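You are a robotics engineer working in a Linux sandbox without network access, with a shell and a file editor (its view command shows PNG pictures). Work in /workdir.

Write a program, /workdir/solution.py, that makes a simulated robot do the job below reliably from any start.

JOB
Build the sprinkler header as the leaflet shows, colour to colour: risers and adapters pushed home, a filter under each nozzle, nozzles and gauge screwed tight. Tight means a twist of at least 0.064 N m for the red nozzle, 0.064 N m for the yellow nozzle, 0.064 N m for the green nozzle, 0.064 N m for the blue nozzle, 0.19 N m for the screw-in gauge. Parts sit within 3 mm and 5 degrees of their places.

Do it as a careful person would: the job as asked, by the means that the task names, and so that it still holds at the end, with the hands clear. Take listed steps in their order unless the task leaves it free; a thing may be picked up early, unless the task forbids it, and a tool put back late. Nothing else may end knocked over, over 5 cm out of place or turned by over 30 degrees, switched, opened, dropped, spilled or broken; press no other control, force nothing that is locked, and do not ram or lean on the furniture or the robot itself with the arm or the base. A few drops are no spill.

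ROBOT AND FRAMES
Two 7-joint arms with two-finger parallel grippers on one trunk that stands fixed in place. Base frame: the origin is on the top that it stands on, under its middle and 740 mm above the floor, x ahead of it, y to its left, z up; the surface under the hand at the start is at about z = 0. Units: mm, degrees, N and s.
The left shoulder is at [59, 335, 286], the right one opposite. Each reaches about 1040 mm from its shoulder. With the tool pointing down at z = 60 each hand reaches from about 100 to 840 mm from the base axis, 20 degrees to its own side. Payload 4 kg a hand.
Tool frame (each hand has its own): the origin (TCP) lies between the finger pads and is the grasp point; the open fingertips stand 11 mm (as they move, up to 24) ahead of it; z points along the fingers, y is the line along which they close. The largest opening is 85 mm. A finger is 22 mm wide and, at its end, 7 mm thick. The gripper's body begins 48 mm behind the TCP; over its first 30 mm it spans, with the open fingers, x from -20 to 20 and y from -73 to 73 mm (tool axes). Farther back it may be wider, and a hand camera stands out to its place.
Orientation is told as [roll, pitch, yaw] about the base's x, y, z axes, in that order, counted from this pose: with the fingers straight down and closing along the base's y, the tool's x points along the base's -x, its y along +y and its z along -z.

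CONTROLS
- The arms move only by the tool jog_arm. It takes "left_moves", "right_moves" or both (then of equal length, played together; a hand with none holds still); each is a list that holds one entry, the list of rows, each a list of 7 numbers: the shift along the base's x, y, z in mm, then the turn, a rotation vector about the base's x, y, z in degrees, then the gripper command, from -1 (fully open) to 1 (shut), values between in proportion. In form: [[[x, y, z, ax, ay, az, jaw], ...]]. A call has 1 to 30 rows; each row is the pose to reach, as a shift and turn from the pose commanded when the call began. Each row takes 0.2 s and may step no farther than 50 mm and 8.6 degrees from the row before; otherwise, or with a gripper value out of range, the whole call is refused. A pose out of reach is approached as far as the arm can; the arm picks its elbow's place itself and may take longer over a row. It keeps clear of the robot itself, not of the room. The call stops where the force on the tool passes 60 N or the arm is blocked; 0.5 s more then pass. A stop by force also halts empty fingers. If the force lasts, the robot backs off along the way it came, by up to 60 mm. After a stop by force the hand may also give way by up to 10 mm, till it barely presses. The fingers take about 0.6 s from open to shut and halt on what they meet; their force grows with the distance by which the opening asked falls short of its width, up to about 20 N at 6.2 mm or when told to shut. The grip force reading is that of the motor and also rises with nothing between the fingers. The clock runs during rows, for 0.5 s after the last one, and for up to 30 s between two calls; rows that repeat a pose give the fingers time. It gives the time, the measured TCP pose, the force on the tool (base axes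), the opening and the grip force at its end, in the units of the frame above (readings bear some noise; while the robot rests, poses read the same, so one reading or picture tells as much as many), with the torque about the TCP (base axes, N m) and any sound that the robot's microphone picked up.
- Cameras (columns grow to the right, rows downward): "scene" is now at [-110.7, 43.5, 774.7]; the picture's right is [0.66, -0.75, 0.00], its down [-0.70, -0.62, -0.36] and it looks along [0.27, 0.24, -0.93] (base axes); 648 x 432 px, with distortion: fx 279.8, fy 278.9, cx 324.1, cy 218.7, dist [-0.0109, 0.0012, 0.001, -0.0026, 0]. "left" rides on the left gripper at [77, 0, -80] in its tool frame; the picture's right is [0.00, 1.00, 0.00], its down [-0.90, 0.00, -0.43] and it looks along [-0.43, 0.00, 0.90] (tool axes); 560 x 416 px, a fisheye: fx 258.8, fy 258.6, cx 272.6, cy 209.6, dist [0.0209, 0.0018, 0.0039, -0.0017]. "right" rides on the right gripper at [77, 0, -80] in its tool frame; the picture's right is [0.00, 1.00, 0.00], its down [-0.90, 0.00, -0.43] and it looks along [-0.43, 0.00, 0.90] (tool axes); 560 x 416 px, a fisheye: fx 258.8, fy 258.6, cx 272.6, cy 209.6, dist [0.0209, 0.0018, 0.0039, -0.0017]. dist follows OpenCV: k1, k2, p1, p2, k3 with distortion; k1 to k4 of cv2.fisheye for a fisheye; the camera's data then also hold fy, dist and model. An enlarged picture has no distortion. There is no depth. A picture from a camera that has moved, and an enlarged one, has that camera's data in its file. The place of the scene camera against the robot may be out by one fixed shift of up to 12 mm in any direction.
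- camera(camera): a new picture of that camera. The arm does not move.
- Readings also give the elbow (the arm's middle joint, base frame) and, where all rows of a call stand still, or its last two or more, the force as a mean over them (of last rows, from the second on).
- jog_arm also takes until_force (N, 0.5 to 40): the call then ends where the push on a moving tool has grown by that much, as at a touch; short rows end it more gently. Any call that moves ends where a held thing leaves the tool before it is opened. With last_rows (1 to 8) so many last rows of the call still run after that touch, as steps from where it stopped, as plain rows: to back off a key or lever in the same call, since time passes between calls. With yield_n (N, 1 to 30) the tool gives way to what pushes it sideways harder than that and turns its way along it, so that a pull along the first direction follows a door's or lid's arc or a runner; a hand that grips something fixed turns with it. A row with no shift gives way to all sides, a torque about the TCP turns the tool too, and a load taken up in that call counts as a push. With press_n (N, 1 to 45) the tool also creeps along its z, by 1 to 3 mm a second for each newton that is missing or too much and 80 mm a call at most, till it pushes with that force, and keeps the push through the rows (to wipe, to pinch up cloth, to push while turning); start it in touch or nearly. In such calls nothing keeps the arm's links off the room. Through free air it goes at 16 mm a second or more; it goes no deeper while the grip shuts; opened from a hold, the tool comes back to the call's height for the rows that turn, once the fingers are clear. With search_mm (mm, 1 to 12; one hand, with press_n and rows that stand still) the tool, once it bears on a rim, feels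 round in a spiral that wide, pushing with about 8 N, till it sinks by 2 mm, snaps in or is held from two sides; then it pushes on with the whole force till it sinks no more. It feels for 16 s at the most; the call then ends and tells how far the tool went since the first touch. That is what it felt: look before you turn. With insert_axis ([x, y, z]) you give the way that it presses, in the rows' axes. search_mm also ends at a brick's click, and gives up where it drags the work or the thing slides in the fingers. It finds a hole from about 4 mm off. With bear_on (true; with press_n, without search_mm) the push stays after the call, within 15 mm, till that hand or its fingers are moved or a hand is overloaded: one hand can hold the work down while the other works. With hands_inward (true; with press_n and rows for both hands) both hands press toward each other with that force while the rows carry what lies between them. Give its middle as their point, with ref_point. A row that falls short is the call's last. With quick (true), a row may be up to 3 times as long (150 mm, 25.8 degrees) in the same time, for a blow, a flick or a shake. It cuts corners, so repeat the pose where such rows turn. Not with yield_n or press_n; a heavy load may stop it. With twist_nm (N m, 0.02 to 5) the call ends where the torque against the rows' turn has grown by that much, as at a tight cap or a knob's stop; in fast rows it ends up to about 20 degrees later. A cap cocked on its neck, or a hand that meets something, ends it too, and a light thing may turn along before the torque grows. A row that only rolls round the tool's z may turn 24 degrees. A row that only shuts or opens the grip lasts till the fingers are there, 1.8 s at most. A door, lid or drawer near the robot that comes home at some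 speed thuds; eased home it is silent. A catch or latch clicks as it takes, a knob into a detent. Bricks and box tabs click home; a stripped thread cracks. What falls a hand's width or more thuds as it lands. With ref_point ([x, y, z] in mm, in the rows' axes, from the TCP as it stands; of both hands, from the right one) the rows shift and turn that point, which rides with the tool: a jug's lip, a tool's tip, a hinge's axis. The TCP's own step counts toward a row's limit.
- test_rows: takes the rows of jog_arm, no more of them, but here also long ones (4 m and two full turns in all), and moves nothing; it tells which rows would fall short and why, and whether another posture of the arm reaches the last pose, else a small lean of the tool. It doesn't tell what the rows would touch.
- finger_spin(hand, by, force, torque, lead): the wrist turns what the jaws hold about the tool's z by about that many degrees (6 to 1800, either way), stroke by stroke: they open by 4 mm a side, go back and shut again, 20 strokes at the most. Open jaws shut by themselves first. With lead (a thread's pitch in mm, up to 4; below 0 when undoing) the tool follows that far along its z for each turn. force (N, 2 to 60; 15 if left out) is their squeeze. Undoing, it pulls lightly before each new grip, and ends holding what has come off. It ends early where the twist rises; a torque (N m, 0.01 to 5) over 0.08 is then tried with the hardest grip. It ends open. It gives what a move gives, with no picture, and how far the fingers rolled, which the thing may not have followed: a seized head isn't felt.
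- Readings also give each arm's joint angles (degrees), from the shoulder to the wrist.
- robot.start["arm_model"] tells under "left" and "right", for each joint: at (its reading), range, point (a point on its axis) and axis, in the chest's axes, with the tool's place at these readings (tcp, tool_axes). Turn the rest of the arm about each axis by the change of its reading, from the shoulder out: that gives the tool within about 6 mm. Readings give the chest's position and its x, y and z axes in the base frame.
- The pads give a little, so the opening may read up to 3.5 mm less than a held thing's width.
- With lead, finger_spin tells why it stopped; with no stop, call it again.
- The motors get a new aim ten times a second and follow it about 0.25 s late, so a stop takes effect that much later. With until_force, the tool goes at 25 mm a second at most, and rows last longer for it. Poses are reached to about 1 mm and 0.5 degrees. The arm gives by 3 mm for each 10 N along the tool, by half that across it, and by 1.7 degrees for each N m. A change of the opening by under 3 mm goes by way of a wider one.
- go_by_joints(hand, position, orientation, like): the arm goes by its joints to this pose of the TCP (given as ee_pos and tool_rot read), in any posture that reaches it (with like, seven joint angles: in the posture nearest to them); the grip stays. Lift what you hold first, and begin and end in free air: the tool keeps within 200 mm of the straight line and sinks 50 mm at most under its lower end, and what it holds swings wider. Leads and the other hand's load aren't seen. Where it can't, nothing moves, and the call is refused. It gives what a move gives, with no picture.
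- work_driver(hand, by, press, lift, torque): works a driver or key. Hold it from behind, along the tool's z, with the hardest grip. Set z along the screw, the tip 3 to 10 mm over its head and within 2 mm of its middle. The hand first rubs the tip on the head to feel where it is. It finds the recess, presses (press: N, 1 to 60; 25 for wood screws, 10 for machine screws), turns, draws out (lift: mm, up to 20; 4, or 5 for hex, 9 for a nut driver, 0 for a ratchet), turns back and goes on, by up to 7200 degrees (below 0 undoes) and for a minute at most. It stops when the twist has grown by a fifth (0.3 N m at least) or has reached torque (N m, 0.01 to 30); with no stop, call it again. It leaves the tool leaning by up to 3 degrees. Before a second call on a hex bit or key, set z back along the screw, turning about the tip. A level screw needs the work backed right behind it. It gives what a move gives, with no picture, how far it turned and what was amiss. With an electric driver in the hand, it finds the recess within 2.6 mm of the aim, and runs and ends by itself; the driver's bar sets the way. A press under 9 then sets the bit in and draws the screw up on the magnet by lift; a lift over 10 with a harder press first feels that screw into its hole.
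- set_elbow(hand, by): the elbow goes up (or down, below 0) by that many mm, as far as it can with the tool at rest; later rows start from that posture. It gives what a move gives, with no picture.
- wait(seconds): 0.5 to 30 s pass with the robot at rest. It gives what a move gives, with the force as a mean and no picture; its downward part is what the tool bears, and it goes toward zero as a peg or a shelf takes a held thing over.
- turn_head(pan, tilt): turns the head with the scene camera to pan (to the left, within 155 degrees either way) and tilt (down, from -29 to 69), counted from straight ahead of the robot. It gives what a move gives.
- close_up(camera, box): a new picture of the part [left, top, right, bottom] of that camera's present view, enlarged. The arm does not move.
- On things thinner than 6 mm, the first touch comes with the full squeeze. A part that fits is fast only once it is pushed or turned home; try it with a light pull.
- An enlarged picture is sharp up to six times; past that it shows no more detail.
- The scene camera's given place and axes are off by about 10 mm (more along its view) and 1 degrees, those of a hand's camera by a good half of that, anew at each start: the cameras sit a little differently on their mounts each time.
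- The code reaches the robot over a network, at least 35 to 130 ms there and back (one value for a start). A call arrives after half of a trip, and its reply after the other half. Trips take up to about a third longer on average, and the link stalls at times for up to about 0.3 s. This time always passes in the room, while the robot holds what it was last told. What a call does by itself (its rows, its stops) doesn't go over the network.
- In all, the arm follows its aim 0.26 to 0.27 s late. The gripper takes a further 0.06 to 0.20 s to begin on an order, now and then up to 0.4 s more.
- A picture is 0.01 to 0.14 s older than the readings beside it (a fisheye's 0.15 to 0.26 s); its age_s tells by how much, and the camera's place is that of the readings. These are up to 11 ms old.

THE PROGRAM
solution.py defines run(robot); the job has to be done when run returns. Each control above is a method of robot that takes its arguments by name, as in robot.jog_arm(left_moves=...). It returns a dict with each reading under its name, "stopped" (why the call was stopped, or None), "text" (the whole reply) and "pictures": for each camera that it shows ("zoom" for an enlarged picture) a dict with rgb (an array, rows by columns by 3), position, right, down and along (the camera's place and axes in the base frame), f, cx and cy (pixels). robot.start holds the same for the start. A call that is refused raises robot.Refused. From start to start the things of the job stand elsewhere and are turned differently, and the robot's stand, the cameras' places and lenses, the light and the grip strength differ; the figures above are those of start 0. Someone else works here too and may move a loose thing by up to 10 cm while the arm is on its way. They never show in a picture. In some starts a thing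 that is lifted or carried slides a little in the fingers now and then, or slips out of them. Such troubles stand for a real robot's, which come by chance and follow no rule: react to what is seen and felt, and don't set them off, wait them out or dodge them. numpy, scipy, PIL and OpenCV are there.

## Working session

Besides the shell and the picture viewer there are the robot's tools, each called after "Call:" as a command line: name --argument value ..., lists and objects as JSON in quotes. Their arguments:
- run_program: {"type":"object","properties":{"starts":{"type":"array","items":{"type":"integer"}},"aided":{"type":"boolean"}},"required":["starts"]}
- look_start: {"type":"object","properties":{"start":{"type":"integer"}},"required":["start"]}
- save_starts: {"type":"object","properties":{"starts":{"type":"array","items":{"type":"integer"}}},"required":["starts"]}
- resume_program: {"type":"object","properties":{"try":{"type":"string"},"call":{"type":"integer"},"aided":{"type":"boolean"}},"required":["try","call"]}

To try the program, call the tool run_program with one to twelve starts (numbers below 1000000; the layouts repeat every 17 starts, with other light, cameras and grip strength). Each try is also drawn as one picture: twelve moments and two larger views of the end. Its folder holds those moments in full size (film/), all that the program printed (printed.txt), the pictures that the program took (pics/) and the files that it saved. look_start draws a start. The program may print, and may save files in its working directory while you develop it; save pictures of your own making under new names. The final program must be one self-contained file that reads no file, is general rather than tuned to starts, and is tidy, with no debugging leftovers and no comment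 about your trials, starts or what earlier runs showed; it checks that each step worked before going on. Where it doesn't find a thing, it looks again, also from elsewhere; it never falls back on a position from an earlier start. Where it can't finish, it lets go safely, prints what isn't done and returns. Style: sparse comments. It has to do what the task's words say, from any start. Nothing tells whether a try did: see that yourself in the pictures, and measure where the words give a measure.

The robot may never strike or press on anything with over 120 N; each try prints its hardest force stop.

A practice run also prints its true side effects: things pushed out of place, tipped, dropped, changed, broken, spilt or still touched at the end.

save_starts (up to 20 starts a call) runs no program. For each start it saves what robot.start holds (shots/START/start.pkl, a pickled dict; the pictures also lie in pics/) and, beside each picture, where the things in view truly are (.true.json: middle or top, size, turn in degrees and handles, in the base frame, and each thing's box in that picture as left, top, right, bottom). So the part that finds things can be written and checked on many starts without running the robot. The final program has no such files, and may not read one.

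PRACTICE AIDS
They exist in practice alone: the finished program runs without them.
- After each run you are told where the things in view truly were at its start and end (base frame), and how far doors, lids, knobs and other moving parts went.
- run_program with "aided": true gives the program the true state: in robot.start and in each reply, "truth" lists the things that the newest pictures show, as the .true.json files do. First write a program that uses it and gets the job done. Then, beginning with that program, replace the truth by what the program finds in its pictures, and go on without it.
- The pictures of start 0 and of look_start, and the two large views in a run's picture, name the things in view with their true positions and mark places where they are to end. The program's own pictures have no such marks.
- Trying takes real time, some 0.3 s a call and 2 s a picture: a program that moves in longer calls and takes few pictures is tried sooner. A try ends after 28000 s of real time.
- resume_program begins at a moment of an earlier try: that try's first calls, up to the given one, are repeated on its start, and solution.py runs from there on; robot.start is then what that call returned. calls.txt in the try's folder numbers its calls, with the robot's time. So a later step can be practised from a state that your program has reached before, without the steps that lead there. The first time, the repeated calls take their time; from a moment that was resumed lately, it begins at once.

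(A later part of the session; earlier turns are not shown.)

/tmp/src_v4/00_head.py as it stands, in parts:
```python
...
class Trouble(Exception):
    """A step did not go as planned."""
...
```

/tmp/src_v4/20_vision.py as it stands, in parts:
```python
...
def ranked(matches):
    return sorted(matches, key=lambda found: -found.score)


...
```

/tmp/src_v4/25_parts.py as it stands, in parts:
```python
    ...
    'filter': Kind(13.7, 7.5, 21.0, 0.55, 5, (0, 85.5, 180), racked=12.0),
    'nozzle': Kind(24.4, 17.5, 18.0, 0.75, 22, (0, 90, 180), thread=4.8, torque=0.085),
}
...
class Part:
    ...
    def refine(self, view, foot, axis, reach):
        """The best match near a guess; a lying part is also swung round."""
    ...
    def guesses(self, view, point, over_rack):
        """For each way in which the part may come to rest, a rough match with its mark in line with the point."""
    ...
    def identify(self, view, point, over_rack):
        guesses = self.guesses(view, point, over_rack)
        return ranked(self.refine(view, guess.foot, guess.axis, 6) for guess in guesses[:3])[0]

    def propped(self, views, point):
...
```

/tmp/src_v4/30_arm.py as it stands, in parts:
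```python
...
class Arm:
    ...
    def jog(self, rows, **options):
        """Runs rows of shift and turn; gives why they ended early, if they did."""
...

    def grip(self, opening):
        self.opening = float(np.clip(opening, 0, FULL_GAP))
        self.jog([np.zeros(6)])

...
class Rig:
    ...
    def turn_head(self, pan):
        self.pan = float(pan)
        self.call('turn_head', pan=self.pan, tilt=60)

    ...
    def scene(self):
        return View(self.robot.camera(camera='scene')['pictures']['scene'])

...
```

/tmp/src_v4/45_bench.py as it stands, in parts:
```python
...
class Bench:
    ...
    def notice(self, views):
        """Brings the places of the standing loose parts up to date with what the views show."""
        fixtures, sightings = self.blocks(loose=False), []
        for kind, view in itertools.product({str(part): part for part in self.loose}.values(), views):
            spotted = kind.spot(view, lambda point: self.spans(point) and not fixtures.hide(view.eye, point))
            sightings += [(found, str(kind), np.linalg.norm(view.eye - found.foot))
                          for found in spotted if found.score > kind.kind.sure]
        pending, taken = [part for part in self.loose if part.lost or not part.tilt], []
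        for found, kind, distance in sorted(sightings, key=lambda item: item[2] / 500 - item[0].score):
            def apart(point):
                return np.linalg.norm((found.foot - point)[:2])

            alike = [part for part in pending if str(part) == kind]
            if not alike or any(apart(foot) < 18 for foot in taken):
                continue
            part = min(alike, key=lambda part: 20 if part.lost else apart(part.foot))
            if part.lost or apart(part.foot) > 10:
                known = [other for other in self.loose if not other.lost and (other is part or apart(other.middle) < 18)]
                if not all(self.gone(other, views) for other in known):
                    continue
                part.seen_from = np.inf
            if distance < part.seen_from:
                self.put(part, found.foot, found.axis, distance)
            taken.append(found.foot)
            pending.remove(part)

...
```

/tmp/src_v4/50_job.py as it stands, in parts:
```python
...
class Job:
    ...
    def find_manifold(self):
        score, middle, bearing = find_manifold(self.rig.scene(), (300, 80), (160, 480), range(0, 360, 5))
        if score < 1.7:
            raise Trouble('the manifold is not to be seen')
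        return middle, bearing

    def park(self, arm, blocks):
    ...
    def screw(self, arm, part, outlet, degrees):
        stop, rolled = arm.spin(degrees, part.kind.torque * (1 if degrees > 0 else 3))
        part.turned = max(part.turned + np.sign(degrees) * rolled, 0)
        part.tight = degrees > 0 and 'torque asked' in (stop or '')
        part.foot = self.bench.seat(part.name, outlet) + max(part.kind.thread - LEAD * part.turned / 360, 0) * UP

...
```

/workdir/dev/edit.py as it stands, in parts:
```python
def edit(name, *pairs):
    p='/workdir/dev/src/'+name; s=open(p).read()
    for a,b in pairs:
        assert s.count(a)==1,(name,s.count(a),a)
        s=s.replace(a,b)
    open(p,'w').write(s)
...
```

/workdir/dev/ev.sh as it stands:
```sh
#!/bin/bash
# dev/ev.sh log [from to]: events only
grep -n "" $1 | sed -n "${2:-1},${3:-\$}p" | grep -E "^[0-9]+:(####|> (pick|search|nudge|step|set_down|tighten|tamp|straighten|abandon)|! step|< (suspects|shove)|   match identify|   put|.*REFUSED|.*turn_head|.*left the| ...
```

```bash
cd /workdir; cat dev/edit.py; python3 - <<'E'
exec(open('dev/edit.py').read())
edit('25_parts.py',
("""        return ranked(self.refine(view, guess.foot, guess.axis, 6) for guess in guesses[:3])[0]
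""","""        return max((self.refine(view, guess.foot, guess.axis, 6) for guess in guesses[:3]),
                   key=lambda found: found.score + 0.4 * found.ring)
"""),
("torque=0.085","torque=0.076"))
edit('45_bench.py',
("""            if part.lost or apart(part.foot) > 10:
""","""            if not part.lost and apart(part.foot) > 130:
                continue
            if part.lost or apart(part.foot) > 10:
"""))
edit('30_arm.py',
("""    def grip(self, opening):
""","""    def resists(self, torque):
        \"\"\"Whether what is between the fingers withstands a slow clockwise twist of this size.\"\"\"
        self.grip(0)
        return 'torque' in (self.jog([np.r_[0, 0, 0, -angle * UP] for angle in range(2, 21, 2)], twist_nm=torque) or '')

    def grip(self, opening):
"""))
edit('50_job.py',
("""degrees > 0 and 'torque asked' in (stop or '')""","""degrees > 0 and bool(stop) and arm.resists(0.9 * part.kind.torque)"""),
("""        score, middle, bearing = find_manifold(self.rig.scene(), (300, 80), (160, 480), range(0, 360, 5))
        if score < 1.7:
            raise Trouble('the manifold is not to be seen')
        return middle, bearing
""","""        for pan in (None, 0, 45, -45, 90, -90):
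            if pan is not None:
                self.rig.turn_head(pan)
            score, middle, bearing = find_manifold(self.rig.scene(), (300, 80), (160, 480), range(0, 360, 5))
            if score > 1.7:
                return middle, bearing
        raise Trouble('the manifold is not to be seen')
"""))
E
sed -i 's/^SALT, TMAX = .*/SALT, TMAX = 1, 1900/' dev/drops.py; dev/build.sh dev/tail.py dev/drops.py; ls shots
```

```text
def edit(name, *pairs):
    p='/workdir/dev/src/'+name; s=open(p).read()
    for a,b in pairs:
        assert s.count(a)==1,(name,s.count(a),a)
        s=s.replace(a,b)
    open(p,'w').write(s)
def between(name, a, b, new):
    p='/workdir/dev/src/'+name; s=open(p).read()
    assert s.count(a)==1,(name,s.count(a),a)
    i=s.index(a); j=s.index(b,i+len(a)) if b else len(s)
    open(p,'w').write(s[:i]+new+s[j:])
0
1
10
11
12
13
14
15
16
2
3
4
5
6
7
8
9
```

Call:
run_program --starts '[0,2,4,5,10,12,15,16]' --aided true

```text
start 0: the program ran to its end; ended at 1930 s after 1156 calls; force stops 0; side effects: none; picture: runs/028_start0/film.png
truly, at the start (base frame, mm): filter screen middle [118.0, -56.0, 27.0], turned -98.0 degrees; filter screen middle [112.0, -101.0, 27.0], turned -98.0 degrees; filter screen middle [163.0, -62.0, 27.0], turned -98.0 degrees; filter screen middle [157.0, -107.0, 27.0], turned -98.0 degrees; red-collared riser middle [162.0, 523.0, 43.0], turned -59.0 degrees; red spray adapter middle [345.0, 270.0, 24.0], turned -81.0 degrees; red nozzle middle [101.0, 202.0, 13.0], turned -114.0 degrees; yellow-collared riser middle [183.0, 605.0, 52.0], turned -59.0 degrees; yellow spray adapter middle [213.0, 248.0, 24.0], turned -95.0 degrees; yellow nozzle middle [261.0, 277.0, 13.0],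 turned -97.0 degrees; green-collared riser middle [132.0, 575.0, 61.0], turned -59.0 degrees; green spray adapter middle [262.0, 383.0, 24.0], turned -115.0 degrees; green nozzle middle [332.0, 56.0, 13.0], turned -66.0 degrees; blue-collared riser middle [214.0, 554.0, 70.0], turned -59.0 degrees; blue spray adapter middle [161.0, 248.0, 24.0], turned -123.0 degrees; blue nozzle middle [226.0, 149.0, 13.0], turned -92.0 degrees
truly, at the end (base frame, mm): filter screen middle [299.0, 90.0, 194.0], turned -110.0 degrees; red-collared riser middle [300.0, 300.0, 80.0], turned -59.0 degrees; red spray adapter middle [300.0, 301.0, 122.0], turned -81.0 degrees; red nozzle middle [300.0, 301.0, 154.0], turned -45.0 degrees; yellow-collared riser middle [300.0, 230.0, 89.0], turned 125.0 degrees; yellow spray adapter middle [300.0, 231.0, 140.0], turned -99.0 degrees; yellow nozzle middle [300.0, 232.0, 172.0], turned -43.0 degrees; green-collared riser middle [299.0, 160.0, 98.0], turned 163.0 degrees; green spray adapter middle [299.0, 160.0, 158.0], turned 132.0 degrees; green nozzle middle [298.0, 160.0, 190.0], turned 69.0 degrees; blue-collared riser middle [300.0, 90.0, 108.0], turned 129.0 degrees; blue spray adapter middle [299.0, 90.0, 176.0], turned -128.0 degrees; blue nozzle middle [299.0, 90.0, 209.0], turned -81.0 degrees; screw-in gauge middle [300.0, 370.0, 83.0], turned 59.0 degrees; valve bonnet middle [360.0, -430.0, 80.0], turned -90.0 degrees; locking ring middle [360.0, -430.0, 57.0], turned -90.0 degrees
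Setback: forced drop.
Setback: forced drop.
Setback: no room to put the green riser down.
Setback: the left arm did not arrive (stopped (left hand): the held thing left the tool; the commanded pose is now the measured one).
Setback: forced drop.
Setback: forced drop.
Setback: forced drop.
Setback: forced drop.
Setback: the fingers missed the filter.
Setback: forced drop.
Setback: forced drop.
Setback: the filter has been moved.
Setback: forced drop.
Setback: the filter has been moved.
Setback: forced drop.
Setback: forced drop.
The header is built.

start 2: the program ran to its end; ended at 2160 s after 956 calls; force stops 0; side effects: none; picture: runs/028_start2/film.png
truly, at the start (base frame, mm): filter screen middle [189.0, -240.0, 27.0], turned -57.0 degrees; filter screen middle [214.0, -278.0, 27.0], turned -57.0 degrees; filter screen middle [227.0, -215.0, 27.0], turned -57.0 degrees; filter screen middle [252.0, -253.0, 27.0], turned -57.0 degrees; red-collared riser middle [211.0, 356.0, 43.0], turned -66.0 degrees; red spray adapter middle [93.0, 205.0, 24.0], turned -94.0 degrees; red nozzle middle [189.0, -60.0, 13.0], turned -90.0 degrees; yellow-collared riser middle [241.0, 435.0, 52.0], turned -66.0 degrees; yellow spray adapter middle [147.0, 116.0, 24.0], turned -120.0 degrees; yellow nozzle middle [291.0, 137.0, 13.0], turned -114.0 degrees; green-collared riser middle [186.0, 411.0, 61.0], turned -66.0 degrees; green spray adapter middle [294.0, 235.0, 24.0], turned -93.0 degrees; green nozzle middle [93.0, -72.0, 13.0], turned -65.0 degrees; blue-collared riser middle [266.0, 380.0, 70.0], turned -66.0 degrees; blue spray adapter middle [205.0, 102.0, 24.0], turned -81.0 degrees; blue nozzle middle [134.0, 41.0, 13.0], turned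 -104.0 degrees
truly, at the end (base frame, mm): filter screen middle [188.0, -240.0, 27.0], turned -57.0 degrees; filter screen middle [214.0, -278.0, 27.0], turned -57.0 degrees; filter screen middle [59.0, 180.0, 15.0], turned -171.0 degrees; filter screen middle [250.0, 150.0, 140.0], turned -33.0 degrees; red-collared riser middle [250.0, 150.0, 80.0], turned -44.0 degrees; red spray adapter middle [250.0, 150.0, 122.0], turned -91.0 degrees; red nozzle middle [189.0, -60.0, 13.0], turned -90.0 degrees; yellow-collared riser middle [250.0, 80.0, 91.0], turned 12.0 degrees; yellow spray adapter middle [251.0, 79.0, 142.0], turned -114.0 degrees; yellow nozzle middle [160.0, 179.0, 13.0], turned -115.0 degrees; green-collared riser middle [252.0, 10.0, 99.0], turned -45.0 degrees; green spray adapter middle [363.0, 560.0, 24.0], turned -166.0 degrees; green nozzle middle [93.0, -72.0, 13.0], turned -65.0 degrees; blue-collared riser middle [250.0, -59.0, 107.0], turned -139.0 degrees; blue spray adapter middle [250.0, -58.0, 176.0], turned -103.0 degrees; blue nozzle middle [134.0, 41.0, 13.0], turned -104.0 degrees
Setback: forced drop.
Setback: the gauge did not stay on.
Setback: the left arm did not arrive (stopped (left hand): the held thing left the tool; the commanded pose is now the measured one).
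Setback: forced drop.
Setback: the yellow riser cannot be reached.
Setback: forced drop.
Setback: the green adapter is not as it was.
Setback: no room to put the green adapter down.
Setback: the left arm did not arrive (stopped (left hand): the held thing left the tool; the commanded pose is now the measured one).
Setback: no room to put the green adapter down.
Setback: forced drop.
Setback: forced drop.
Setback: forced drop.
Setback: the filter is not as it was.
Setback: the left arm cannot go there (it found no way there; nothing moved).
Setback: the left arm cannot go there (it found no way there; nothing moved).
Setback: no room to put the filter down.
Not done: green adapter, yellow filter

start 4: the simulator could not run this start; take another

start 5: the program ran to its end; ended at 1812 s after 1052 calls; force stops 0; side effects: none; picture: runs/028_start5/film.png
truly, at the start (base frame, mm): filter screen middle [305.0, 96.0, 27.0], turned -115.0 degrees; filter screen middle [286.0, 54.0, 27.0], turned -115.0 degrees; filter screen middle [347.0, 77.0, 27.0], turned -115.0 degrees; filter screen middle [328.0, 35.0, 27.0], turned -115.0 degrees; red-collared riser middle [161.0, 649.0, 43.0], turned -102.0 degrees; red spray adapter middle [331.0, 370.0, 24.0], turned -123.0 degrees; red nozzle middle [261.0, 189.0, 13.0], turned -66.0 degrees; yellow-collared riser middle [232.0, 695.0, 52.0], turned -102.0 degrees; yellow spray adapter middle [270.0, 318.0, 24.0], turned -89.0 degrees; yellow nozzle middle [183.0, 374.0, 13.0], turned -112.0 degrees; green-collared riser middle [173.0, 707.0, 61.0], turned -102.0 degrees; green spray adapter middle [89.0, 426.0, 24.0], turned -65.0 degrees; green nozzle middle [147.0, 182.0, 13.0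], turned -103.0 degrees; blue-collared riser middle [219.0, 636.0, 70.0], turned -102.0 degrees; blue spray adapter middle [232.0, 412.0, 24.0], turned -65.0 degrees; blue nozzle middle [344.0, 172.0, 13.0], turned -72.0 degrees
truly, at the end (base frame, mm): filter screen middle [300.0, 260.0, 176.0], turned -175.0 degrees; filter screen middle [300.0, 190.0, 194.0], turned -143.0 degrees; red nozzle middle [300.0, 399.0, 154.0], turned -66.0 degrees; yellow nozzle middle [300.0, 329.0, 172.0], turned -161.0 degrees; green-collared riser middle [300.0, 260.0, 98.0], turned -76.0 degrees; green spray adapter middle [300.0, 260.0, 158.0], turned -40.0 degrees; green nozzle middle [300.0, 260.0, 190.0], turned -68.0 degrees; blue-collared riser middle [300.0, 190.0, 107.0], turned 72.0 degrees; blue spray adapter middle [300.0, 190.0, 176.0], turned -115.0 degrees; blue nozzle middle [300.0, 190.0, 208.0], turned -68.0 degrees; screw-in gauge middle [300.0, 470.0, 83.0], turned -6.0 degrees; valve bonnet middle [360.0, -330.0, 80.0], turned -90.0 degrees; locking ring middle [360.0, -330.0, 57.0], turned -90.0 degrees; scrap tray middle [240.0, -480.0, 11.0], turned -90.0 degrees; riser block middle [196.0, 672.0, 13.0], turned -102.0 degrees
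Setback: forced drop.
Setback: forced drop.
Setback: forced drop.
Setback: forced drop.
Setback: forced drop.
Setback: forced drop.
Setback: forced drop.
The header is built.

start 10: the program ran to its end; ended at 2424 s after 1074 calls; force stops 0; side effects: none; picture: runs/028_start10/film.png
truly, at the start (base frame, mm): filter screen middle [115.0, -149.0, 27.0], turned -96.0 degrees; filter screen middle [110.0, -195.0, 27.0], turned -96.0 degrees; filter screen middle [160.0, -153.0, 27.0], turned -96.0 degrees; filter screen middle [156.0, -199.0, 27.0], turned -96.0 degrees; red-collared riser middle [197.0, 464.0, 43.0], turned -87.0 degrees; red spray adapter middle [69.0, 180.0, 24.0], turned -78.0 degrees; red nozzle middle [113.0, -16.0, 13.0], turned -96.0 degrees; yellow-collared riser middle [254.0, 528.0, 52.0], turned -87.0 degrees; yellow spray adapter middle [214.0, 50.0, 24.0], turned -64.0 degrees; yellow nozzle middle [164.0, 210.0, 13.0], turned -51.0 degrees; green-collared riser middle [194.0, 524.0, 61.0], turned -87.0 degrees; green spray adapter middle [100.0, 240.0, 24.0], turned -86.0 degrees; green nozzle middle [98.0, 53.0, 13.0], turned -58.0 degrees; blue-collared riser middle [257.0, 468.0, 70.0], turned -87.0 degrees; blue spray adapter middle [207.0, 301.0, 24.0], turned -67.0 degrees; blue nozzle middle [204.0, -10.0, 13.0], turned -93.0 degrees
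truly, at the end (base frame, mm): filter screen middle [251.0, 60.0, 176.0], turned -40.0 degrees; filter screen middle [110.0, -194.0, 27.0], turned -95.0 degrees; filter screen middle [250.0, 200.0, 140.0], turned -11.0 degrees; filter screen middle [250.0, -10.0, 194.0], turned -100.0 degrees; red-collared riser middle [250.0, 200.0, 80.0], turned -78.0 degrees; red spray adapter middle [251.0, 200.0, 122.0], turned -77.0 degrees; red nozzle middle [43.0, 0.0, 13.0], turned -136.0 degrees; yellow-collared riser middle [308.0, 221.0, 13.0], turned -1.0 degrees; yellow spray adapter middle [160.0, 110.0, 24.0], turned -49.0 degrees; yellow nozzle middle [164.0, 210.0, 13.0], turned -51.0 degrees; green-collared riser middle [250.0, 60.0, 98.0], turned -92.0 degrees; green spray adapter middle [250.0, 60.0, 158.0], turned -6.0 degrees; green nozzle middle [98.0, 53.0, 13.0], turned -58.0 degrees; blue-collared riser middle [250.0, -10.0, 107.0], turned 99.0 degrees; blue spray adapter middle [250.0, -10.0, 176.0], turned -123.0 degrees; blue nozzle middle [160.0, -71.0, 13.0], turned -58.0 degrees
Setback: forced drop.
Setback: the left arm did not arrive (stopped (left hand): the held thing left the tool; the commanded pose is now the measured one).
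Setback: the left arm stopped on its way (stopped in row 3 (left hand): the held thing left the tool; the commanded pose is now the measured one).
Setback: no room to put the gauge down.
Setback: no room to put the gauge down.
Setback: no room to put the gauge down.
Setback: no room to put the gauge down.
Setback: no place for the gauge.
Setback: forced drop.
Setback: the left arm did not arrive (stopped (left hand): the held thing left the tool; the commanded pose is now the measured one).
Setback: the yellow riser cannot be reached.
Setback: the fingers missed the yellow riser.
Setback: the yellow riser is nowhere to be seen.
Setback: the red nozzle is not as it was.
Setback: the red nozzle is nowhere to be seen.
Setback: the red nozzle is nowhere to be seen.
Setback: the red nozzle is nowhere to be seen.
Setback: the red nozzle is nowhere to be seen.
Not done: gauge, yellow riser, red nozzle

start 12: the simulator could not run this start; take another

start 15: the program ran to its end; ended at 1897 s after 1069 calls; force stops 0; side effects: none; picture: runs/028_start15/film.png
truly, at the start (base frame, mm): filter screen middle [210.0, -436.0, 27.0], turned -85.0 degrees; filter screen middle [214.0, -482.0, 27.0], turned -85.0 degrees; filter screen middle [256.0, -432.0, 27.0], turned -85.0 degrees; filter screen middle [260.0, -478.0, 27.0], turned -85.0 degrees; red-collared riser middle [203.0, 240.0, 43.0], turned -126.0 degrees; red spray adapter middle [167.0, 33.0, 24.0], turned -98.0 degrees; red nozzle middle [86.0, -212.0, 13.0], turned -102.0 degrees; yellow-collared riser middle [286.0, 253.0, 52.0], turned -126.0 degrees; yellow spray adapter middle [302.0, -179.0, 24.0], turned -65.0 degrees; yellow nozzle middle [176.0, -145.0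, 13.0], turned -90.0 degrees; green-collared riser middle [238.0, 289.0, 61.0], turned -126.0 degrees; green spray adapter middle [119.0, 109.0, 24.0], turned -65.0 degrees; green nozzle middle [223.0, -346.0, 13.0], turned -98.0 degrees; blue-collared riser middle [251.0, 205.0, 70.0], turned -126.0 degrees; blue spray adapter middle [103.0, -76.0, 24.0], turned -98.0 degrees; blue nozzle middle [168.0, -264.0, 13.0], turned -120.0 degrees
truly, at the end (base frame, mm): red-collared riser middle [250.0, -50.0, 81.0], turned 164.0 degrees; red spray adapter middle [249.0, -49.0, 122.0], turned -69.0 degrees; red nozzle middle [249.0, -49.0, 155.0], turned -62.0 degrees; yellow-collared riser middle [250.0, -121.0, 90.0], turned -112.0 degrees; yellow spray adapter middle [250.0, -121.0, 140.0], turned -80.0 degrees; yellow nozzle middle [250.0, -122.0, 172.0], turned 72.0 degrees; green-collared riser middle [250.0, -190.0, 98.0], turned 113.0 degrees; green spray adapter middle [251.0, -189.0, 158.0], turned -71.0 degrees; green nozzle middle [251.0, -189.0, 190.0], turned 172.0 degrees; blue-collared riser middle [250.0, -260.0, 107.0], turned -166.0 degrees; blue spray adapter middle [250.0, -261.0, 176.0], turned -118.0 degrees; blue nozzle middle [250.0, -261.0, 208.0], turned -45.0 degrees; screw-in gauge middle [250.0, 20.0, 83.0], turned 23.0 degrees; valve bonnet middle [310.0, -780.0, 80.0], turned -90.0 degrees; locking ring middle [310.0, -780.0, 57.0], turned -90.0 degrees; filter block middle [263.0, -455.0, 17.0], turned -85.0 degrees
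Setback: forced drop.
Setback: forced drop.
Setback: forced drop.
Setback: forced drop.
Setback: the filter has been moved.
Setback: forced drop.
Setback: the filter is not as it was.
Setback: forced drop.
Setback: forced drop.
Setback: the green nozzle is not as it was.
The header is built.

start 16: the program ran to its end; ended at 3242 s after 1521 calls; force stops 0; side effects: none; picture: runs/028_start16/film.png
truly, at the start (base frame, mm): filter screen middle [138.0, 67.0, 27.0], turned -87.0 degrees; filter screen middle [141.0, 21.0, 27.0], turned -87.0 degrees; filter screen middle [184.0, 70.0, 27.0], turned -87.0 degrees; filter screen middle [187.0, 24.0, 27.0], turned -87.0 degrees; red-collared riser middle [74.0, 678.0, 43.0], turned -99.0 degrees; red spray adapter middle [107.0, 542.0, 24.0], turned -109.0 degrees; red nozzle middle [292.0, 300.0, 13.0], turned -100.0 degrees; yellow-collared riser middle [142.0, 728.0, 52.0], turned -99.0 degrees; yellow spray adapter middle [182.0, 405.0, 24.0], turned -115.0 degrees; yellow nozzle middle [205.0, 350.0, 13.0], turned -98.0 degrees; green-collared riser middle [83.0, 738.0, 61.0], turned -99.0 degrees; green spray adapter middle [162.0, 535.0, 24.0], turned -115.0 degrees; green nozzle middle [208.0, 194.0, 13.0], turned -78.0 degrees; blue-collared riser middle [133.0, 669.0, 70.0], turned -99.0 degrees; blue spray adapter middle [154.0, 477.0, 24.0], turned -58.0 degrees; blue nozzle middle [208.0, 291.0, 13.0], turned -98.0 degrees
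truly, at the end (base frame, mm): filter screen middle [250.0, 310.0, 176.0], turned -20.0 degrees; filter screen middle [250.0, 451.0, 140.0], turned -87.0 degrees; filter screen middle [250.0, 380.0, 158.0], turned -6.0 degrees; red-collared riser middle [250.0, 450.0, 80.0], turned -102.0 degrees; red spray adapter middle [250.0, 450.0, 122.0], turned -100.0 degrees; red nozzle middle [354.0, 340.0, 13.0], turned -104.0 degrees; yellow-collared riser middle [250.0, 380.0, 89.0], turned 33.0 degrees; yellow spray adapter middle [250.0, 380.0, 140.0], turned 63.0 degrees; yellow nozzle middle [168.0, 126.0, 13.0], turned -42.0 degrees; green-collared riser middle [250.0, 310.0, 98.0], turned -104.0 degrees; green spray adapter middle [250.0, 310.0, 158.0], turned 144.0 degrees; green nozzle middle [161.0, 241.0, 13.0], turned -100.0 degrees; blue-collared riser middle [250.0, 240.0, 107.0], turned 106.0 degrees; blue spray adapter middle [251.0, 239.0, 176.0], turned -46.0 degrees; blue nozzle middle [80.0, 179.0, 13.0], turned 23.0 degrees; screw-in gauge middle [250.0, 520.0, 83.0], turned 113.0 degrees
Setback: the fingers missed the red nozzle.
Setback: the right arm stopped on its way (stopped in row 9 (right hand): the held thing left the tool; the commanded pose is now the measured one).
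Setback: forced drop.
Setback: forced drop.
Setback: forced drop.
Setback: forced drop.
Setback: the filter is nowhere to be seen.
Setback: the filter is nowhere to be seen.
Setback: the filter is nowhere to be seen.
Setback: the filter is nowhere to be seen.
Not done: blue filter
```

```bash
cd /workdir; ls runs | grep 028; for s in 0 2 5 10 15 16 4 12; do echo $s $(grep -c "#### DROP" runs/028_start$s/log.txt) $(grep -c "left the" runs/028_start$s/log.txt) $(grep "^> " runs/028_start$s/log.txt | tail -1 | grep -o "cpu.*") $(grep -c ERROR runs/028_start$s/log.txt); done; W=175 dev/ev.sh runs/028_start2/log.txt | grep -v "suspects" | sed -n '20,200p' | grep -v "^[0-9]*: put.*\[0.0, 0.0, 1.0\] $" | cut -c1-175 | head -130
```

```text
028_start0
028_start10
028_start12
028_start15
028_start16
028_start2
028_start4
028_start5
0 11 4 cpu448 rss465 0
2 6 9 cpu897 rss494 0
5 7 0 cpu399 rss438 0
10 2 15 cpu1071 rss530 0
15 7 0 cpu472 rss496 0
16 4 4 cpu1230 rss590 0
4 3 0 cpu1100 rss478 0
12 1 5 cpu1009 rss427 0
146: put yellow nozzle [159.8 180.1 0. ] [0.0, 0.0, 1.0] from [290.9 136.6 0. ]
154: 106 turn_head {'pan': 37.078200895985226, 'tilt': 60} None
158:> step gauge None 0 cpu63
161:> pick Plan(39 right gauge lean0 sp14 at[285.3 -203.7 67. ] to[249.8 220.1 55.5]) cpu63
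179:#### DROP gauge [284.5 -204.5 144.8]
180: 120 t194 r jog_ [-1.2 0.9 -1.9 0. 0. 0. -0.7] -> [284. -203.7 188. ] [0. 0. 90.] F [-0.9 0.5 -0.1] gap 72.4 q ['heard: thud']
183:! step: forced drop
186:> step gauge None 0 cpu65
188:> search gauge cpu65
193: match identify M([294.8 -218.4 35.3] ax[-0.54, 0.6, 0.59] e0.21 p0.69 r0.36 s0.40)
195: match identify M([292.7 -216.8 35.3] ax[-0.56, 0.59, 0.59] e0.14 p0.76 r0.38 s0.39)
197: match identify M([-11.8 -30.3 5.3] ax[0.64, -0.49, 0.59] e0.40 p0.94 r0.10 s0.74)
202: match identify M([-6.7 -8.3 21.6] ax[0.26, -0.97, 0.0] e0.31 p0.36 r0.00 s0.22)
208: match identify M([280.5 -193. 30. ] e0.36 p0.77 r0.25 s0.55)
210: match identify M([280.5 -192.9 30. ] e0.35 p0.76 r0.25 s0.54)
212: match identify M([42.2 300.2 5.3] ax[0.6, -0.54, 0.59] e0.33 p0.67 r0.04 s0.45)
217: match identify M([273.1 -189.2 22. ] e0.54 p0.85 r0.63 s1.00)
220:> pick Plan(17 right gauge lean0 sp14 at[273.1 -189.2 67. ] to[249.8 220.1 55.5]) cpu149
227: match identify M([273.4 -188.8 22. ] e0.39 p0.76 r0.49 s0.67)
269:! step: the gauge did not stay on
271:> step gauge None 0 cpu162
288:> search gauge cpu163
294: match identify M([349.9 175.1 40. ] ax[0.0, 0.0, -1.0] e0.65 p0.82 r0.00 s1.07)
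295: put gauge [349.9 175.1 40. ] [0.0, 0.0, -1.0] 
296:> pick Plan(228 left gauge lean150 sp7 at[348.6 172.4 28.9] to[199.8 660.1 21.6] ax[-1.0, 0.0, 0.0]) cpu194
319:> set_down left [[199.8 660.1 21.6] [-1. 0. 0.]] cpu196
335: put gauge [199.8 660.1 21.6] [-1.0, 0.0, 0.0] from [349.7 174.8 40. ]
338:> search gauge cpu200
345: match identify M([198.5 655.3 21.6] ax[-1.0, -0.0, 0.0] e0.57 p0.95 r0.49 s1.07)
346: put gauge [198.5 655.3 21.6] [-1.0, -0.0, 0.0] 
347:> pick Plan(110 left gauge lean45 sp14 at[163.5 655.3 28. ] to[199.8 680.1 0. ]) cpu220
366:> set_down left [[199.8 680.1 0. ] [0. 0. 1.]] cpu223
369: 234 t513 l go_b -> [257.4 568.7 358.4] [0. -5. -67.] F [-1.6 0.7 0.1] gap 0.0 q [-60 1 -6 96 -4 85 -58] stopped (left hand): the held thing left the tool; the commanded p
370:! hover: the left arm did not arrive (stopped (left hand): the held thing left the tool; the commanded pose is now the measured one)
371:! set_down: the left arm did not arrive (stopped (left hand): the held thing left the tool; the commanded pose is now the measured one)
372:! prepare: the left arm did not arrive (stopped (left hand): the held thing left the tool; the commanded pose is now the measured one)
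373:! step: the left arm did not arrive (stopped (left hand): the held thing left the tool; the commanded pose is now the measured one)
376:> step gauge None 0 cpu224
378:> search gauge cpu224
383: match identify M([259.9 545.6 21.6] ax[-0.92, 0.38, 0.0] e0.57 p0.95 r0.00 s1.09)
384: put gauge [259.9 545.6 21.6] [-0.92, 0.38, 0.0] 
385:> pick Plan(107 left gauge lean45 sp14 at[227.6 559. 28. ] to[279.8 640.1 0. ]) cpu239
399:> set_down left [[279.8 640.1 0. ] [0. 0. 1.]] cpu242
415: put gauge [279.8 640.1 0. ] [0.0, 0.0, 1.0] from [260.5 545.5 21.6]
419:> pick Plan(69 left gauge lean-4 sp14 at[278.7 640.2 45.7] to[249.8 220.1 55.5]) cpu246
466:> step riser red 1 cpu253
469:> pick Plan(61 right red riser lean0 sp14 at[209.8 355.3 71. ] to[249.8 150.1 47.5]) cpu254
512:> step riser yellow 2 cpu262
515:> pick Plan(59 left yellow riser lean-10 sp14 at[241.4 437.2 90.6] to[249.8 80.1 47.5]) cpu262
538:#### DROP yellow riser [243.2 435.8 157.6]
539: 333 t694 l jog_ [4.5 2.6 -7.6 0. 0. 0. -0.3] -> [248.9 439.6 230.6] [0. -10. -125.] F [0.7 0.2 -0.4] gap 58.1 q ['heard: thud']
542:! step: forced drop
545:> step riser yellow 2 cpu265
547:> search yellow riser cpu265
555: match identify M([252.5 440.6 41.1] ax[-0.82, -0.57, 0.04] e0.36 p0.93 r0.00 s0.67)
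557: match identify M([177.5 170.2 0. ] e0.14 p0.23 r0.75 s0.21)
562: match identify M([242.8 455.6 41.1] ax[-0.45, -0.89, 0.04] e0.31 p0.75 r0.00 s0.46)
563: put yellow riser [244.6 437.9 23. ] [-0.57, -0.48, 0.67] 
564:> nudge yellow riser cpu291
565:< shove_needed [90 False]
566:< shove_needed [70 True]
567:< shove_needed [28 True]
568:< shove_needed [28 True]
570:! step: the yellow riser cannot be reached
572:> step riser yellow 2 cpu305
574:> search yellow riser cpu305
580: match identify M([267.7 206.5 11.1] ax[-0.38, 0.92, 0.04] e0.07 p0.66 r0.43 s0.33)
582: match identify M([256.9 94.1 11.1] ax[-0.36, 0.93, 0.04] e0.14 p0.48 r0.44 s0.28)
587: match identify M([183.1 283.4 11.1] ax[1.0, -0.05, 0.04] e0.12 p0.36 r0.32 s0.16)
592: match identify M([165.4 145.7 11.1] ax[0.99, 0.1, 0.04] e0.13 p0.20 r0.49 s0.12)
597: match identify M([254.6 125.6 11.1] ax[-0.59, 0.81, 0.04] e0.06 p0.64 r0.46 s0.34)
602: match identify M([296. 290.9 11.1] ax[-0.57, -0.82, 0.04] e0.12 p0.38 r0.44 s0.22)
607: match identify M([218.6 214.8 11.1] ax[0.5, 0.87, 0.04] e0.05 p0.72 r0.47 s0.37)
609: match identify M([260.7 438.6 41.1] ax[-0.92, -0.38, 0.04] e0.30 p0.86 r0.00 s0.51)
611: match identify M([167. 159.1 0. ] e0.20 p0.25 r0.84 s0.26)
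616: match identify M([247. 447. 41.1] ax[-0.63, -0.78, 0.04] e0.39 p0.92 r0.00 s0.72)
617: put yellow riser [244.7 438.4 24.5] [-0.57, -0.48, 0.67] 
618:> nudge yellow riser cpu369
619:< shove_needed [90 True]
620:< shove_needed [56 True]
621:< shove_needed [28 True]
622:< shove_needed [28 True]
632:> search yellow riser cpu386
638: match identify M([251.3 214. 11.1] ax[-0.1, 0.99, 0.04] e0.14 p0.63 r0.47 s0.39)
640: match identify M([251.4 96.2 11.1] ax[-0.33, 0.94, 0.04] e0.11 p0.49 r0.41 s0.26)
645: match identify M([182.8 276.7 11.1] ax[1.0, 0.05, 0.04] e0.07 p0.42 r0.44 s0.22)
650: match identify M([273.5 304.7 11.1] ax[-0.28, -0.96, 0.04] e0.11 p0.40 r0.48 s0.23)
655: match identify M([103.8 79.4 11.1] ax[0.81, 0.59, 0.04] e0.17 p0.38 r0.43 s0.23)
660: match identify M([145.4 114.6 0. ] e0.38 p0.12 r0.58 s0.12)
665: match identify M([251.4 443.5 41.1] ax[-0.59, -0.81, 0.04] e0.66 p0.87 r0.00 s1.14)
666: put yellow riser [251.4 443.5 41.1] [-0.59, -0.81, 0.04] 
667:> pick Plan(72 left yellow riser lean-103 sp14 at[251.2 443.3 58.7] to[359.8 601.6 11.1] ax[-0.0, -1.0, 0.04]) cpu442
674: put yellow riser [251.6 447.5 41.1] [-0.59, -0.81, 0.04] from [251.4 443.5 41.1]
686:> set_down left [[359.8 601.6 11.1] [-0. -1. 0.]] cpu446
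702: put yellow riser [359.8 601.6 11.1] [-0.0, -1.0, 0.04] from [251.6 447.5 41.1]
705:> search yellow riser cpu449
714: match identify M([360.6 591.5 11.1] ax[0.03, -1.0, 0.04] e0.71 p1.02 r0.00 s1.44)
715: put yellow riser [360.6 591.5 11.1] [0.03, -1.0, 0.04] 
716:> pick Plan(143 left yellow riser lean88 sp14 at[362.1 533.2 26.6] to[99.8 680.1 0. ]) cpu456
730:> set_down left [[99.8 680.1 0. ] [0. 0. 1.]] cpu458
746: put yellow riser [99.8 680.1 0. ] [0.0, 0.0, 1.0] from [361.3 591.6 11.1]
750:> pick Plan(21 left yellow riser lean0 sp14 at[99.8 680.1 79. ] to[249.8 80.1 47.5]) cpu462
796:> step riser green 3 cpu468
799:> pick Plan(63 left green riser lean-20 sp14 at[189.6 413.4 109.3] to[249.9 10.1 47.5]) cpu468
850:> step riser blue 4 cpu478
853:> pick Plan(17 left blue riser lean0 sp14 at[265. 380.1 125. ] to[249.9 -59.9 47.5]) cpu478
900:> step adapter red 1 cpu488
903:> pick Plan(73 right red adapter lean-10 sp14 at[93.2 201.4 44.6] to[249.8 150.1 97.5]) cpu489
928:#### DROP red adapter [93.6 204.9 98.4]
929: 561 t1205 r jog_ [5. 5.7 4. 0. 0. 0. -0.3] -> [99.5 207.3 146.5] [0. -10. 105.] F [0. 0.2 0.1] gap 57.4 q ['heard: thud']
932:! step: forced drop
935:> step adapter red 1 cpu492
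937:> search red adapter cpu492
944: match identify M([98.5 210.3 0. ] e0.67 p0.97 r0.77 s1.40)
947:> pick Plan(51 right red adapter lean-10 sp14 at[99.4 207.6 44.6] to[249.8 150.1 97.5]) cpu497
991:> step adapter yellow 2 cpu503
994:> pick Plan(7 right yellow adapter lean0 sp14 at[145.2 115.2 43. ] to[249.8 80.1 115.5]) cpu503
1042:> step adapter green 3 cpu510
1045:> pick Plan(37 right green adapter lean0 sp14 at[299.2 236.2 43. ] to[249.9 10.1 133.5]) cpu510
1056:! step: the green adapter is not as it was
1058:> step adapter green 3 cpu511
1060:> search green adapter cpu511
1066: match identify M([330. 213.6 13.3] ax[0.84, 0.54, 0.0] e0.47 p0.93 r0.73 s1.12)
1067: put green adapter [330. 213.6 13.3] [0.84, 0.54, 0.0] 
1068:> pick Plan(86 left green adapter lean-90 sp14 at[346.4 224.2 26.3] to[331.8 579.3 13.3] ax[-0.5, 0.87, 0.0]) cpu532
1089:> set_down left [[331.8 579.3 13.3] [-0.5 0.9 0. ]] cpu534
1103: put green adapter [331.8 579.3 13.3] [-0.5, 0.87, 0.0] from [328.8 213.8 13.3]
1106:> search green adapter cpu537
1112: match identify M([331.4 580.7 13.3] ax[-0.5, 0.87, 0.0] e0.61 p0.98 r0.00 s1.19)
1113: put green adapter [331.4 580.7 13.3] [-0.5, 0.87, 0.0] 
```

```bash
cd /workdir; cat > dev/ev2.sh <<'E'
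#!/bin/bash
/workdir/dev/ev.sh "$@" | grep -vE "suspects|shove_needed|> step|^[0-9]+: put.*\[0.0, 0.0, 1.0\] $|identify.* s0\.[0-3]" | sed -E 's/ cpu[0-9]+//; s/stopped (in row [0-9]+ )?\((left|right) hand\): //; s/; the commanded.*//'
E
chmod +x dev/ev2.sh; W=150 dev/ev2.sh runs/028_start2/log.txt 1113 | head -60; echo; echo ==== 10;  W=150 dev/ev2.sh runs/028_start10/log.txt 100 | head -90
```

```text
1113: put green adapter [331.4 580.7 13.3] [-0.5, 0.87, 0.0] 
1114:> pick Plan(133 left green adapter lean75 sp14 at[314. 611. 28.8] to[259.8 660.1 0. ])
1129:> set_down left [[259.8 660.1 0. ] [0. 0. 1.]]
1132: 681 go_by_joints REFUSED it found no way there; nothing moved [245.5 656.3 133.4] [0. 74.6 -165. ] [-112.4 56.3 0. 138.6 -86.9 73.2 -164.6]
1135: 683 go_by_joints REFUSED it found no way there; nothing moved [263.7 645.8 141.1] [0. 74.6 -75. ] [-5.6 54.2 0. 136.6 83.7 73.1 168.8]
1140:! step: no room to put the green adapter down
1143:> set_down left [[139.8 680.1 0. ] [0. 0. 1.]]
1145: 684 t1423 l go_b -> [245.3 590.5 105.1] [-0. 9. -40.] F [0.1 -0.1 1.1] gap 0.0 q [-40 22 9 127 10 33 -101] the held thing l
1146:! hover: the left arm did not arrive (the held thing left the tool
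1147:! set_down: the left arm did not arrive (the held thing left the tool
1148:! step: the left arm did not arrive (the held thing left the tool
1153:> search green adapter
1159: match identify M([151.7 687.1 13.3] ax[0.76, -0.65, 0.0] e0.45 p0.97 r0.65 s1.07)
1160: put green adapter [151.7 687.1 13.3] [0.76, -0.65, 0.0] 
1161:> pick Plan(111 left green adapter lean45 sp14 at[181.5 661.6 27.4] to[179.8 680.1 0. ])
1178:> set_down left [[179.8 680.1 0. ] [0. 0. 1.]]
1181: 704 go_by_joints REFUSED it found no way there; nothing moved [336.5 659.5 400. ] [0. 0. -10.] [-50. 16. 0. 70.5 0. 93.5 -120. ]
1184: 705 go_by_joints REFUSED it found no way there; nothing moved [192.5 675. 106.8] [0. 45.1 -20. ] [-38.6 41.7 0. 109.2 42.2 64.1 -152.5]
1186: 706 go_by_joints REFUSED it found no way there; nothing moved [191.4 672.9 106.8] [0. 45.1 -30. ] [-36. 39.3 0. 116.2 49.4 58.5 -153.7]
1191:! step: no room to put the green adapter down
1194:> set_down left [[359.8 560.1 0. ] [0. 0. 1.]]
1206: put green adapter [359.8 560.1 0. ] [0.0, 0.0, 1.0] from [151.3 688.5 13.3]
1211:> pick Plan(15 left green adapter lean0 sp14 at[359.8 560.1 43. ] to[249.9 10.1 133.5])
1233:#### DROP green adapter [358.3 559.5 71.4]
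1237:! step: forced drop
1240:#### FAILED ('adapter', 'green', 3)
1244:> pick Plan(87 right blue adapter lean-20 sp14 at[199.3 102.7 45.3] to[249.9 -59.9 151.5])
1263:#### DROP blue adapter [206.7 101.3 136.3]
1264: 747 t1564 r jog_ [-0.5 4.5 -0.4 0. 0. 0. -0.3] -> [200. 107. 181.2] [-0. -20. -5.] F [0. 0.1 -1. ] gap 56.1 q ['heard: thud']
1267:! step: forced drop
1272:> search blue adapter
1279: match identify M([204.6 105.5 0. ] e0.63 p0.96 r0.75 s1.32)
1282:> pick Plan(59 right blue adapter lean-20 sp14 at[199. 106. 45.3] to[249.9 -59.9 151.5])
1325:> tamp blue adapter 4
1343:> pick Plan(34 left filter lean0 sp14 at[252. -253. 58.] to[249.8 150.1 124.5])
1391:> pick Plan(9 left filter lean0 sp14 at[226.8 -214.8 58. ] to[249.8 80.1 142.5])
1413:#### DROP filter [252.1 -97.8 242.3]
1414: 837 t1712 l jog_ [4.9 0.3 -2.7 0. 0. 0. -0. ] -> [257.2 -97.9 285.7] [-0. -0. 35.] F [-0.4 0. 0.1] gap 43.8 q ['heard: thud']
1417:! step: forced drop
1422:> search filter
1429: match identify M([213.6 -27.8 4.9] ax[1.0, -0.03, 0.08] e0.40 p0.71 r0.00 s0.57)
1431: match identify M([213.6 -27.8 4.9] ax[1.0, -0.03, 0.08] e0.41 p0.71 r0.00 s0.58)
1438: match identify M([243.1 -68.4 4.9] ax[0.26, 0.96, 0.08] e0.35 p0.58 r0.00 s0.40)
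1443: match identify M([243. -68.3 4.9] ax[0.26, 0.96, 0.08] e0.35 p0.58 r0.00 s0.40)
1450: match identify M([417.1 -87.1 4.9] ax[0.05, -1.0, 0.08] e0.71 p1.01 r0.00 s1.43)
1451: put filter [417.1 -87.1 4.9] [0.05, -1.0, 0.08] 
1452:> pick Plan(108 left filter lean-90E sp14 at[407.9 -102.5 26.1] to[146.9 -132.4 4.9] ax[0.86, -0.5, 0.08])
1469:> set_down left [[146.9 -132.4 4.9] [0.9 -0.5 0.1]]
1482: put filter [146.9 -132.4 4.9] [0.86, -0.5, 0.08] from [416.6 -87.1 4.9]
1485:> search filter
1491: match identify M([147.6 -132.5 4.9] ax[0.85, -0.52, 0.08] e0.70 p1.03 r0.00 s1.43)
1492: put filter [147.6 -132.5 4.9] [0.85, -0.52, 0.08] 
1493:> pick Plan(115 left filter lean56 sp14 at[171.9 -147.3 29. ] to[39.8 -139.9 0. ])
1509:> set_down left [[39.8 -139.9 0. ] [0. 0. 1.]]
1528: put filter [39.8 -139.9 0. ] [0.0, 0.0, 1.0] from [147.5 -132.3 4.9]
1532:> pick Plan(68 left filter lean10 sp14 at[36.7 -139.9 47.6] to[249.8 80.1 142.5])
1543:! step: the filter is not as it was
1547:> search filter
1553: match identify M([41.3 -149.2 4.9] ax[-0.96, 0.28, 0.08] e0.71 p1.02 r0.00 s1.45)
1554: put filter [41.3 -149.2 4.9] [-0.96, 0.28, 0.08] 

==== 10
102:> pick Plan(43 right yellow adapter lean0 sp14 at[213.9 51.3 43. ] to[160.1 109.8 0. ])
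124:> set_down right [[160.1 109.8 0. ] [0. 0. 1.]]
140: put yellow adapter [160.1 109.8 0. ] [0.0, 0.0, 1.0] from [213.6 49.1 0. ]
152: 108 turn_head {'pan': 67.017020119736, 'tilt': 60} None
157: 109 turn_head {'pan': -46.73564859280418, 'tilt': 60} None
160:> pick Plan(32 left blue nozzle lean0 sp14 at[203. -10.7 31.3] to[160.1 -70.2 0. ])
180:> set_down left [[160.1 -70.2 0. ] [0. 0. 1.]]
194: put blue nozzle [160.1 -70.2 0. ] [0.0, 0.0, 1.0] from [203.6 -10.4 0. ]
201:> pick Plan(69 left gauge lean-4 sp14 at[210.7 -183. 67.7] to[250.5 269.8 55.5])
223:#### DROP gauge [233.5 -18.2 135.1]
227:! step: forced drop
232:> search gauge
237: match identify M([99.9 -24.1 40. ] ax[0.0, 0.0, -1.0] e0.43 p0.89 r0.00 s0.77)
239: match identify M([468.1 -348.6 5.3] ax[-0.57, 0.57, 0.59] e0.35 p0.91 r0.29 s0.64)
247: match identify M([100.5 -24.7 40. ] ax[0.0, 0.0, -1.0] e0.59 p0.63 r0.00 s0.75)
248: put gauge [100.5 -24.7 40. ] [0.0, 0.0, -1.0] 
252: 166 turn_head {'pan': 61.18754127315644, 'tilt': 60} None
253:> pick Plan(156 left gauge lean150 sp14 at[103.1 -23.2 28.9] to[240.1 669.8 21.6] ax[-1.0, 0.0, 0.0])
275:> set_down left [[240.1 669.8 21.6] [-1. 0. 0.]]
291: put gauge [240.1 669.8 21.6] [-1.0, 0.0, 0.0] from [101. -25.2 40. ]
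294:> search gauge
301: match identify M([240.5 668.9 21.6] ax[-1.0, 0.0, 0.0] e0.60 p0.95 r0.52 s1.13)
302: put gauge [240.5 668.9 21.6] [-1.0, 0.0, 0.0] 
303:> pick Plan(111 left gauge lean45 sp14 at[205.5 668.9 28. ] to[240.1 669.8 0. ])
322:> set_down left [[240.1 669.8 0. ] [0. 0. 1.]]
325: 217 t434 l go_b -> [222.4 587.2 178.9] [-0. -24. -12.] F [0.5 0. 0. ] gap 0.0 q [-82 11 0 128 -32 48 -63] the held thing lef
326:! hover: the left arm did not arrive (the held thing left the tool
327:! set_down: the left arm did not arrive (the held thing left the tool
328:! prepare: the left arm did not arrive (the held thing left the tool
329:! step: the left arm did not arrive (the held thing left the tool
334:> search gauge
339: match identify M([99.5 642. 40. ] ax[0.0, 0.0, -1.0] e0.43 p0.81 r0.00 s0.69)
341: match identify M([96.7 640.3 40. ] ax[0.0, 0.0, -1.0] e0.59 p0.73 r0.00 s0.86)
343: match identify M([33.5 353.2 5.3] ax[0.62, 0.53, 0.59] e0.27 p0.82 r0.09 s0.44)
348: match identify M([97.8 639.7 40. ] ax[0.0, 0.0, -1.0] e0.44 p0.83 r0.00 s0.73)
349: put gauge [97.8 639.7 40. ] [0.0, 0.0, -1.0] 
350:> pick Plan(110 left gauge lean150 sp14 at[95. 640.7 28.9] to[160.1 689.8 21.6] ax[-1.0, 0.0, 0.0])
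368:> set_down left [[160.1 689.8 21.6] [-1. 0. 0.]]
370: 241 t505 l jog_ [0. 0. 80. 0. 0. 0. 1.] -> [92.7 641.1 131.1] [0. -30. -20.] F [-0.4 -0.1 -0.4] gap 0.1 q the held 
371:! hover: the left arm stopped on its way (the held thing left the tool
372:! set_down: the left arm stopped on its way (the held thing left the tool
373:! prepare: the left arm stopped on its way (the held thing left the tool
374:! step: the left arm stopped on its way (the held thing left the tool
379:> search gauge
385: match identify M([104.4 653.2 40. ] ax[0.0, 0.0, -1.0] e0.48 p0.83 r0.00 s0.79)
390: match identify M([104.5 654.9 40. ] ax[0.0, 0.0, -1.0] e0.62 p0.67 r0.00 s0.84)
391: put gauge [104.5 654.9 40. ] [0.0, 0.0, -1.0] 
392:> pick Plan(113 left gauge lean150 sp14 at[107.6 654.9 28.9] to[160.1 689.8 21.6] ax[-1.0, 0.0, 0.0])
408:> set_down left [[160.1 689.8 21.6] [-1. 0. 0.]]
411: 263 go_by_joints REFUSED it found no way there; nothing moved [149. 689.5 113.9] [-0. 60. -0.] [-45.2 53.8 0. 94.1 38.1 84.4 -157.7]
416:! step: no room to put the gauge down
419:> set_down left [[240.1 669.8 21.6] [-1. 0. 0.]]
421: 264 go_by_joints REFUSED it found no way there; nothing moved [229. 669.5 109.8] [-0. 60. -0.] [-37.8 57.9 0. 83.3 32.1 92.2 -157.4]
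425:! step: no room to put the gauge down
427:#### FAILED ('gauge', None, 0)
428:> set_down left [[160.1 689.8 21.6] [-1. 0. 0.]]
430: 265 go_by_joints REFUSED it found no way there; nothing moved [149. 689.5 109.8] [-0. 60. -0.] [-45.2 54.2 0. 94. 38.2 84. -158. ]
435:> set_down left [[240.1 669.8 21.6] [-1. 0. 0.]]
437: 266 go_by_joints REFUSED it found no way there; nothing moved [229. 669.5 109.8] [-0. 60. -0.] [-37.8 57.9 0. 83.3 32.1 92.2 -157.4]
443:> abandon
450:> pick Plan(67 left red riser lean-10 sp14 at[199.7 463.4 72.6] to[250.3 199.8 47.5])
497:> pick Plan(16 left yellow riser lean0 sp14 at[254.2 527.1 89. ] to[250.1 129.8 47.5])
522:#### DROP yellow riser [261.4 279.6 148.4]
526:! step: forced drop
531:> search yellow riser
536: match identify M([283.8 293.9 11.1] ax[0.76, 0.65, 0.04] e0.74 p1.02 r0.00 s1.51)
537: put yellow riser [283.8 293.9 11.1] [0.76, 0.65, 0.04] 
538:> pick Plan(115 left yellow riser lean-73 sp14 at[302.4 309.7 28.7] to[400.8 593.9 11.1] ax[-0.5, 0.87, 0.04])
557:> set_down left [[400.8 593.9 11.1] [-0.5 0.9 0. ]]
560: 341 t700 l go_b -> [302. 310.1 154.7] [0. 15. 41.] F [-0.7 -0.4 -0.5] gap 0.1 q [-13 15 -8 125 -8 53 150] the held thing lef
561:! hover: the left arm did not arrive (the held thing left the tool
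562:! set_down: the left arm did not arrive (the held thing left the tool
563:! prepare: the left arm did not arrive (the held thing left the tool
564:! step: the left arm did not arrive (the held thing left the tool
569:> search yellow riser
575: match identify M([346.7 191.1 11.1] ax[-0.0, 1.0, 0.04] e0.71 p0.96 r0.00 s1.37)
576: put yellow riser [346.7 191.1 11.1] [-0.0, 1.0, 0.04] 
577:> nudge yellow riser
592:> search yellow riser
598: match identify M([346.4 191.2 11.1] ax[0.0, 1.0, 0.04] e0.67 p0.92 r0.00 s1.23)
599: put yellow riser [346.4 191.2 11.1] [0.0, 1.0, 0.04] 
600:> nudge yellow riser
615:> search yellow riser
621: match identify M([346.7 191.1 11.1] ax[0.0, 1.0, 0.04] e0.67 p0.92 r0.00 s1.23)
622: put yellow riser [346.7 191.1 11.1] [0.0, 1.0, 0.04] 
623:> nudge yellow riser
638:> search yellow riser
644: match identify M([346.8 191.3 11.1] ax[0.0, 1.0, 0.04] e0.66 p0.92 r0.00 s1.21)
645: put yellow riser [346.8 191.3 11.1] [0.0, 1.0, 0.04] 
646:> nudge yellow riser
```

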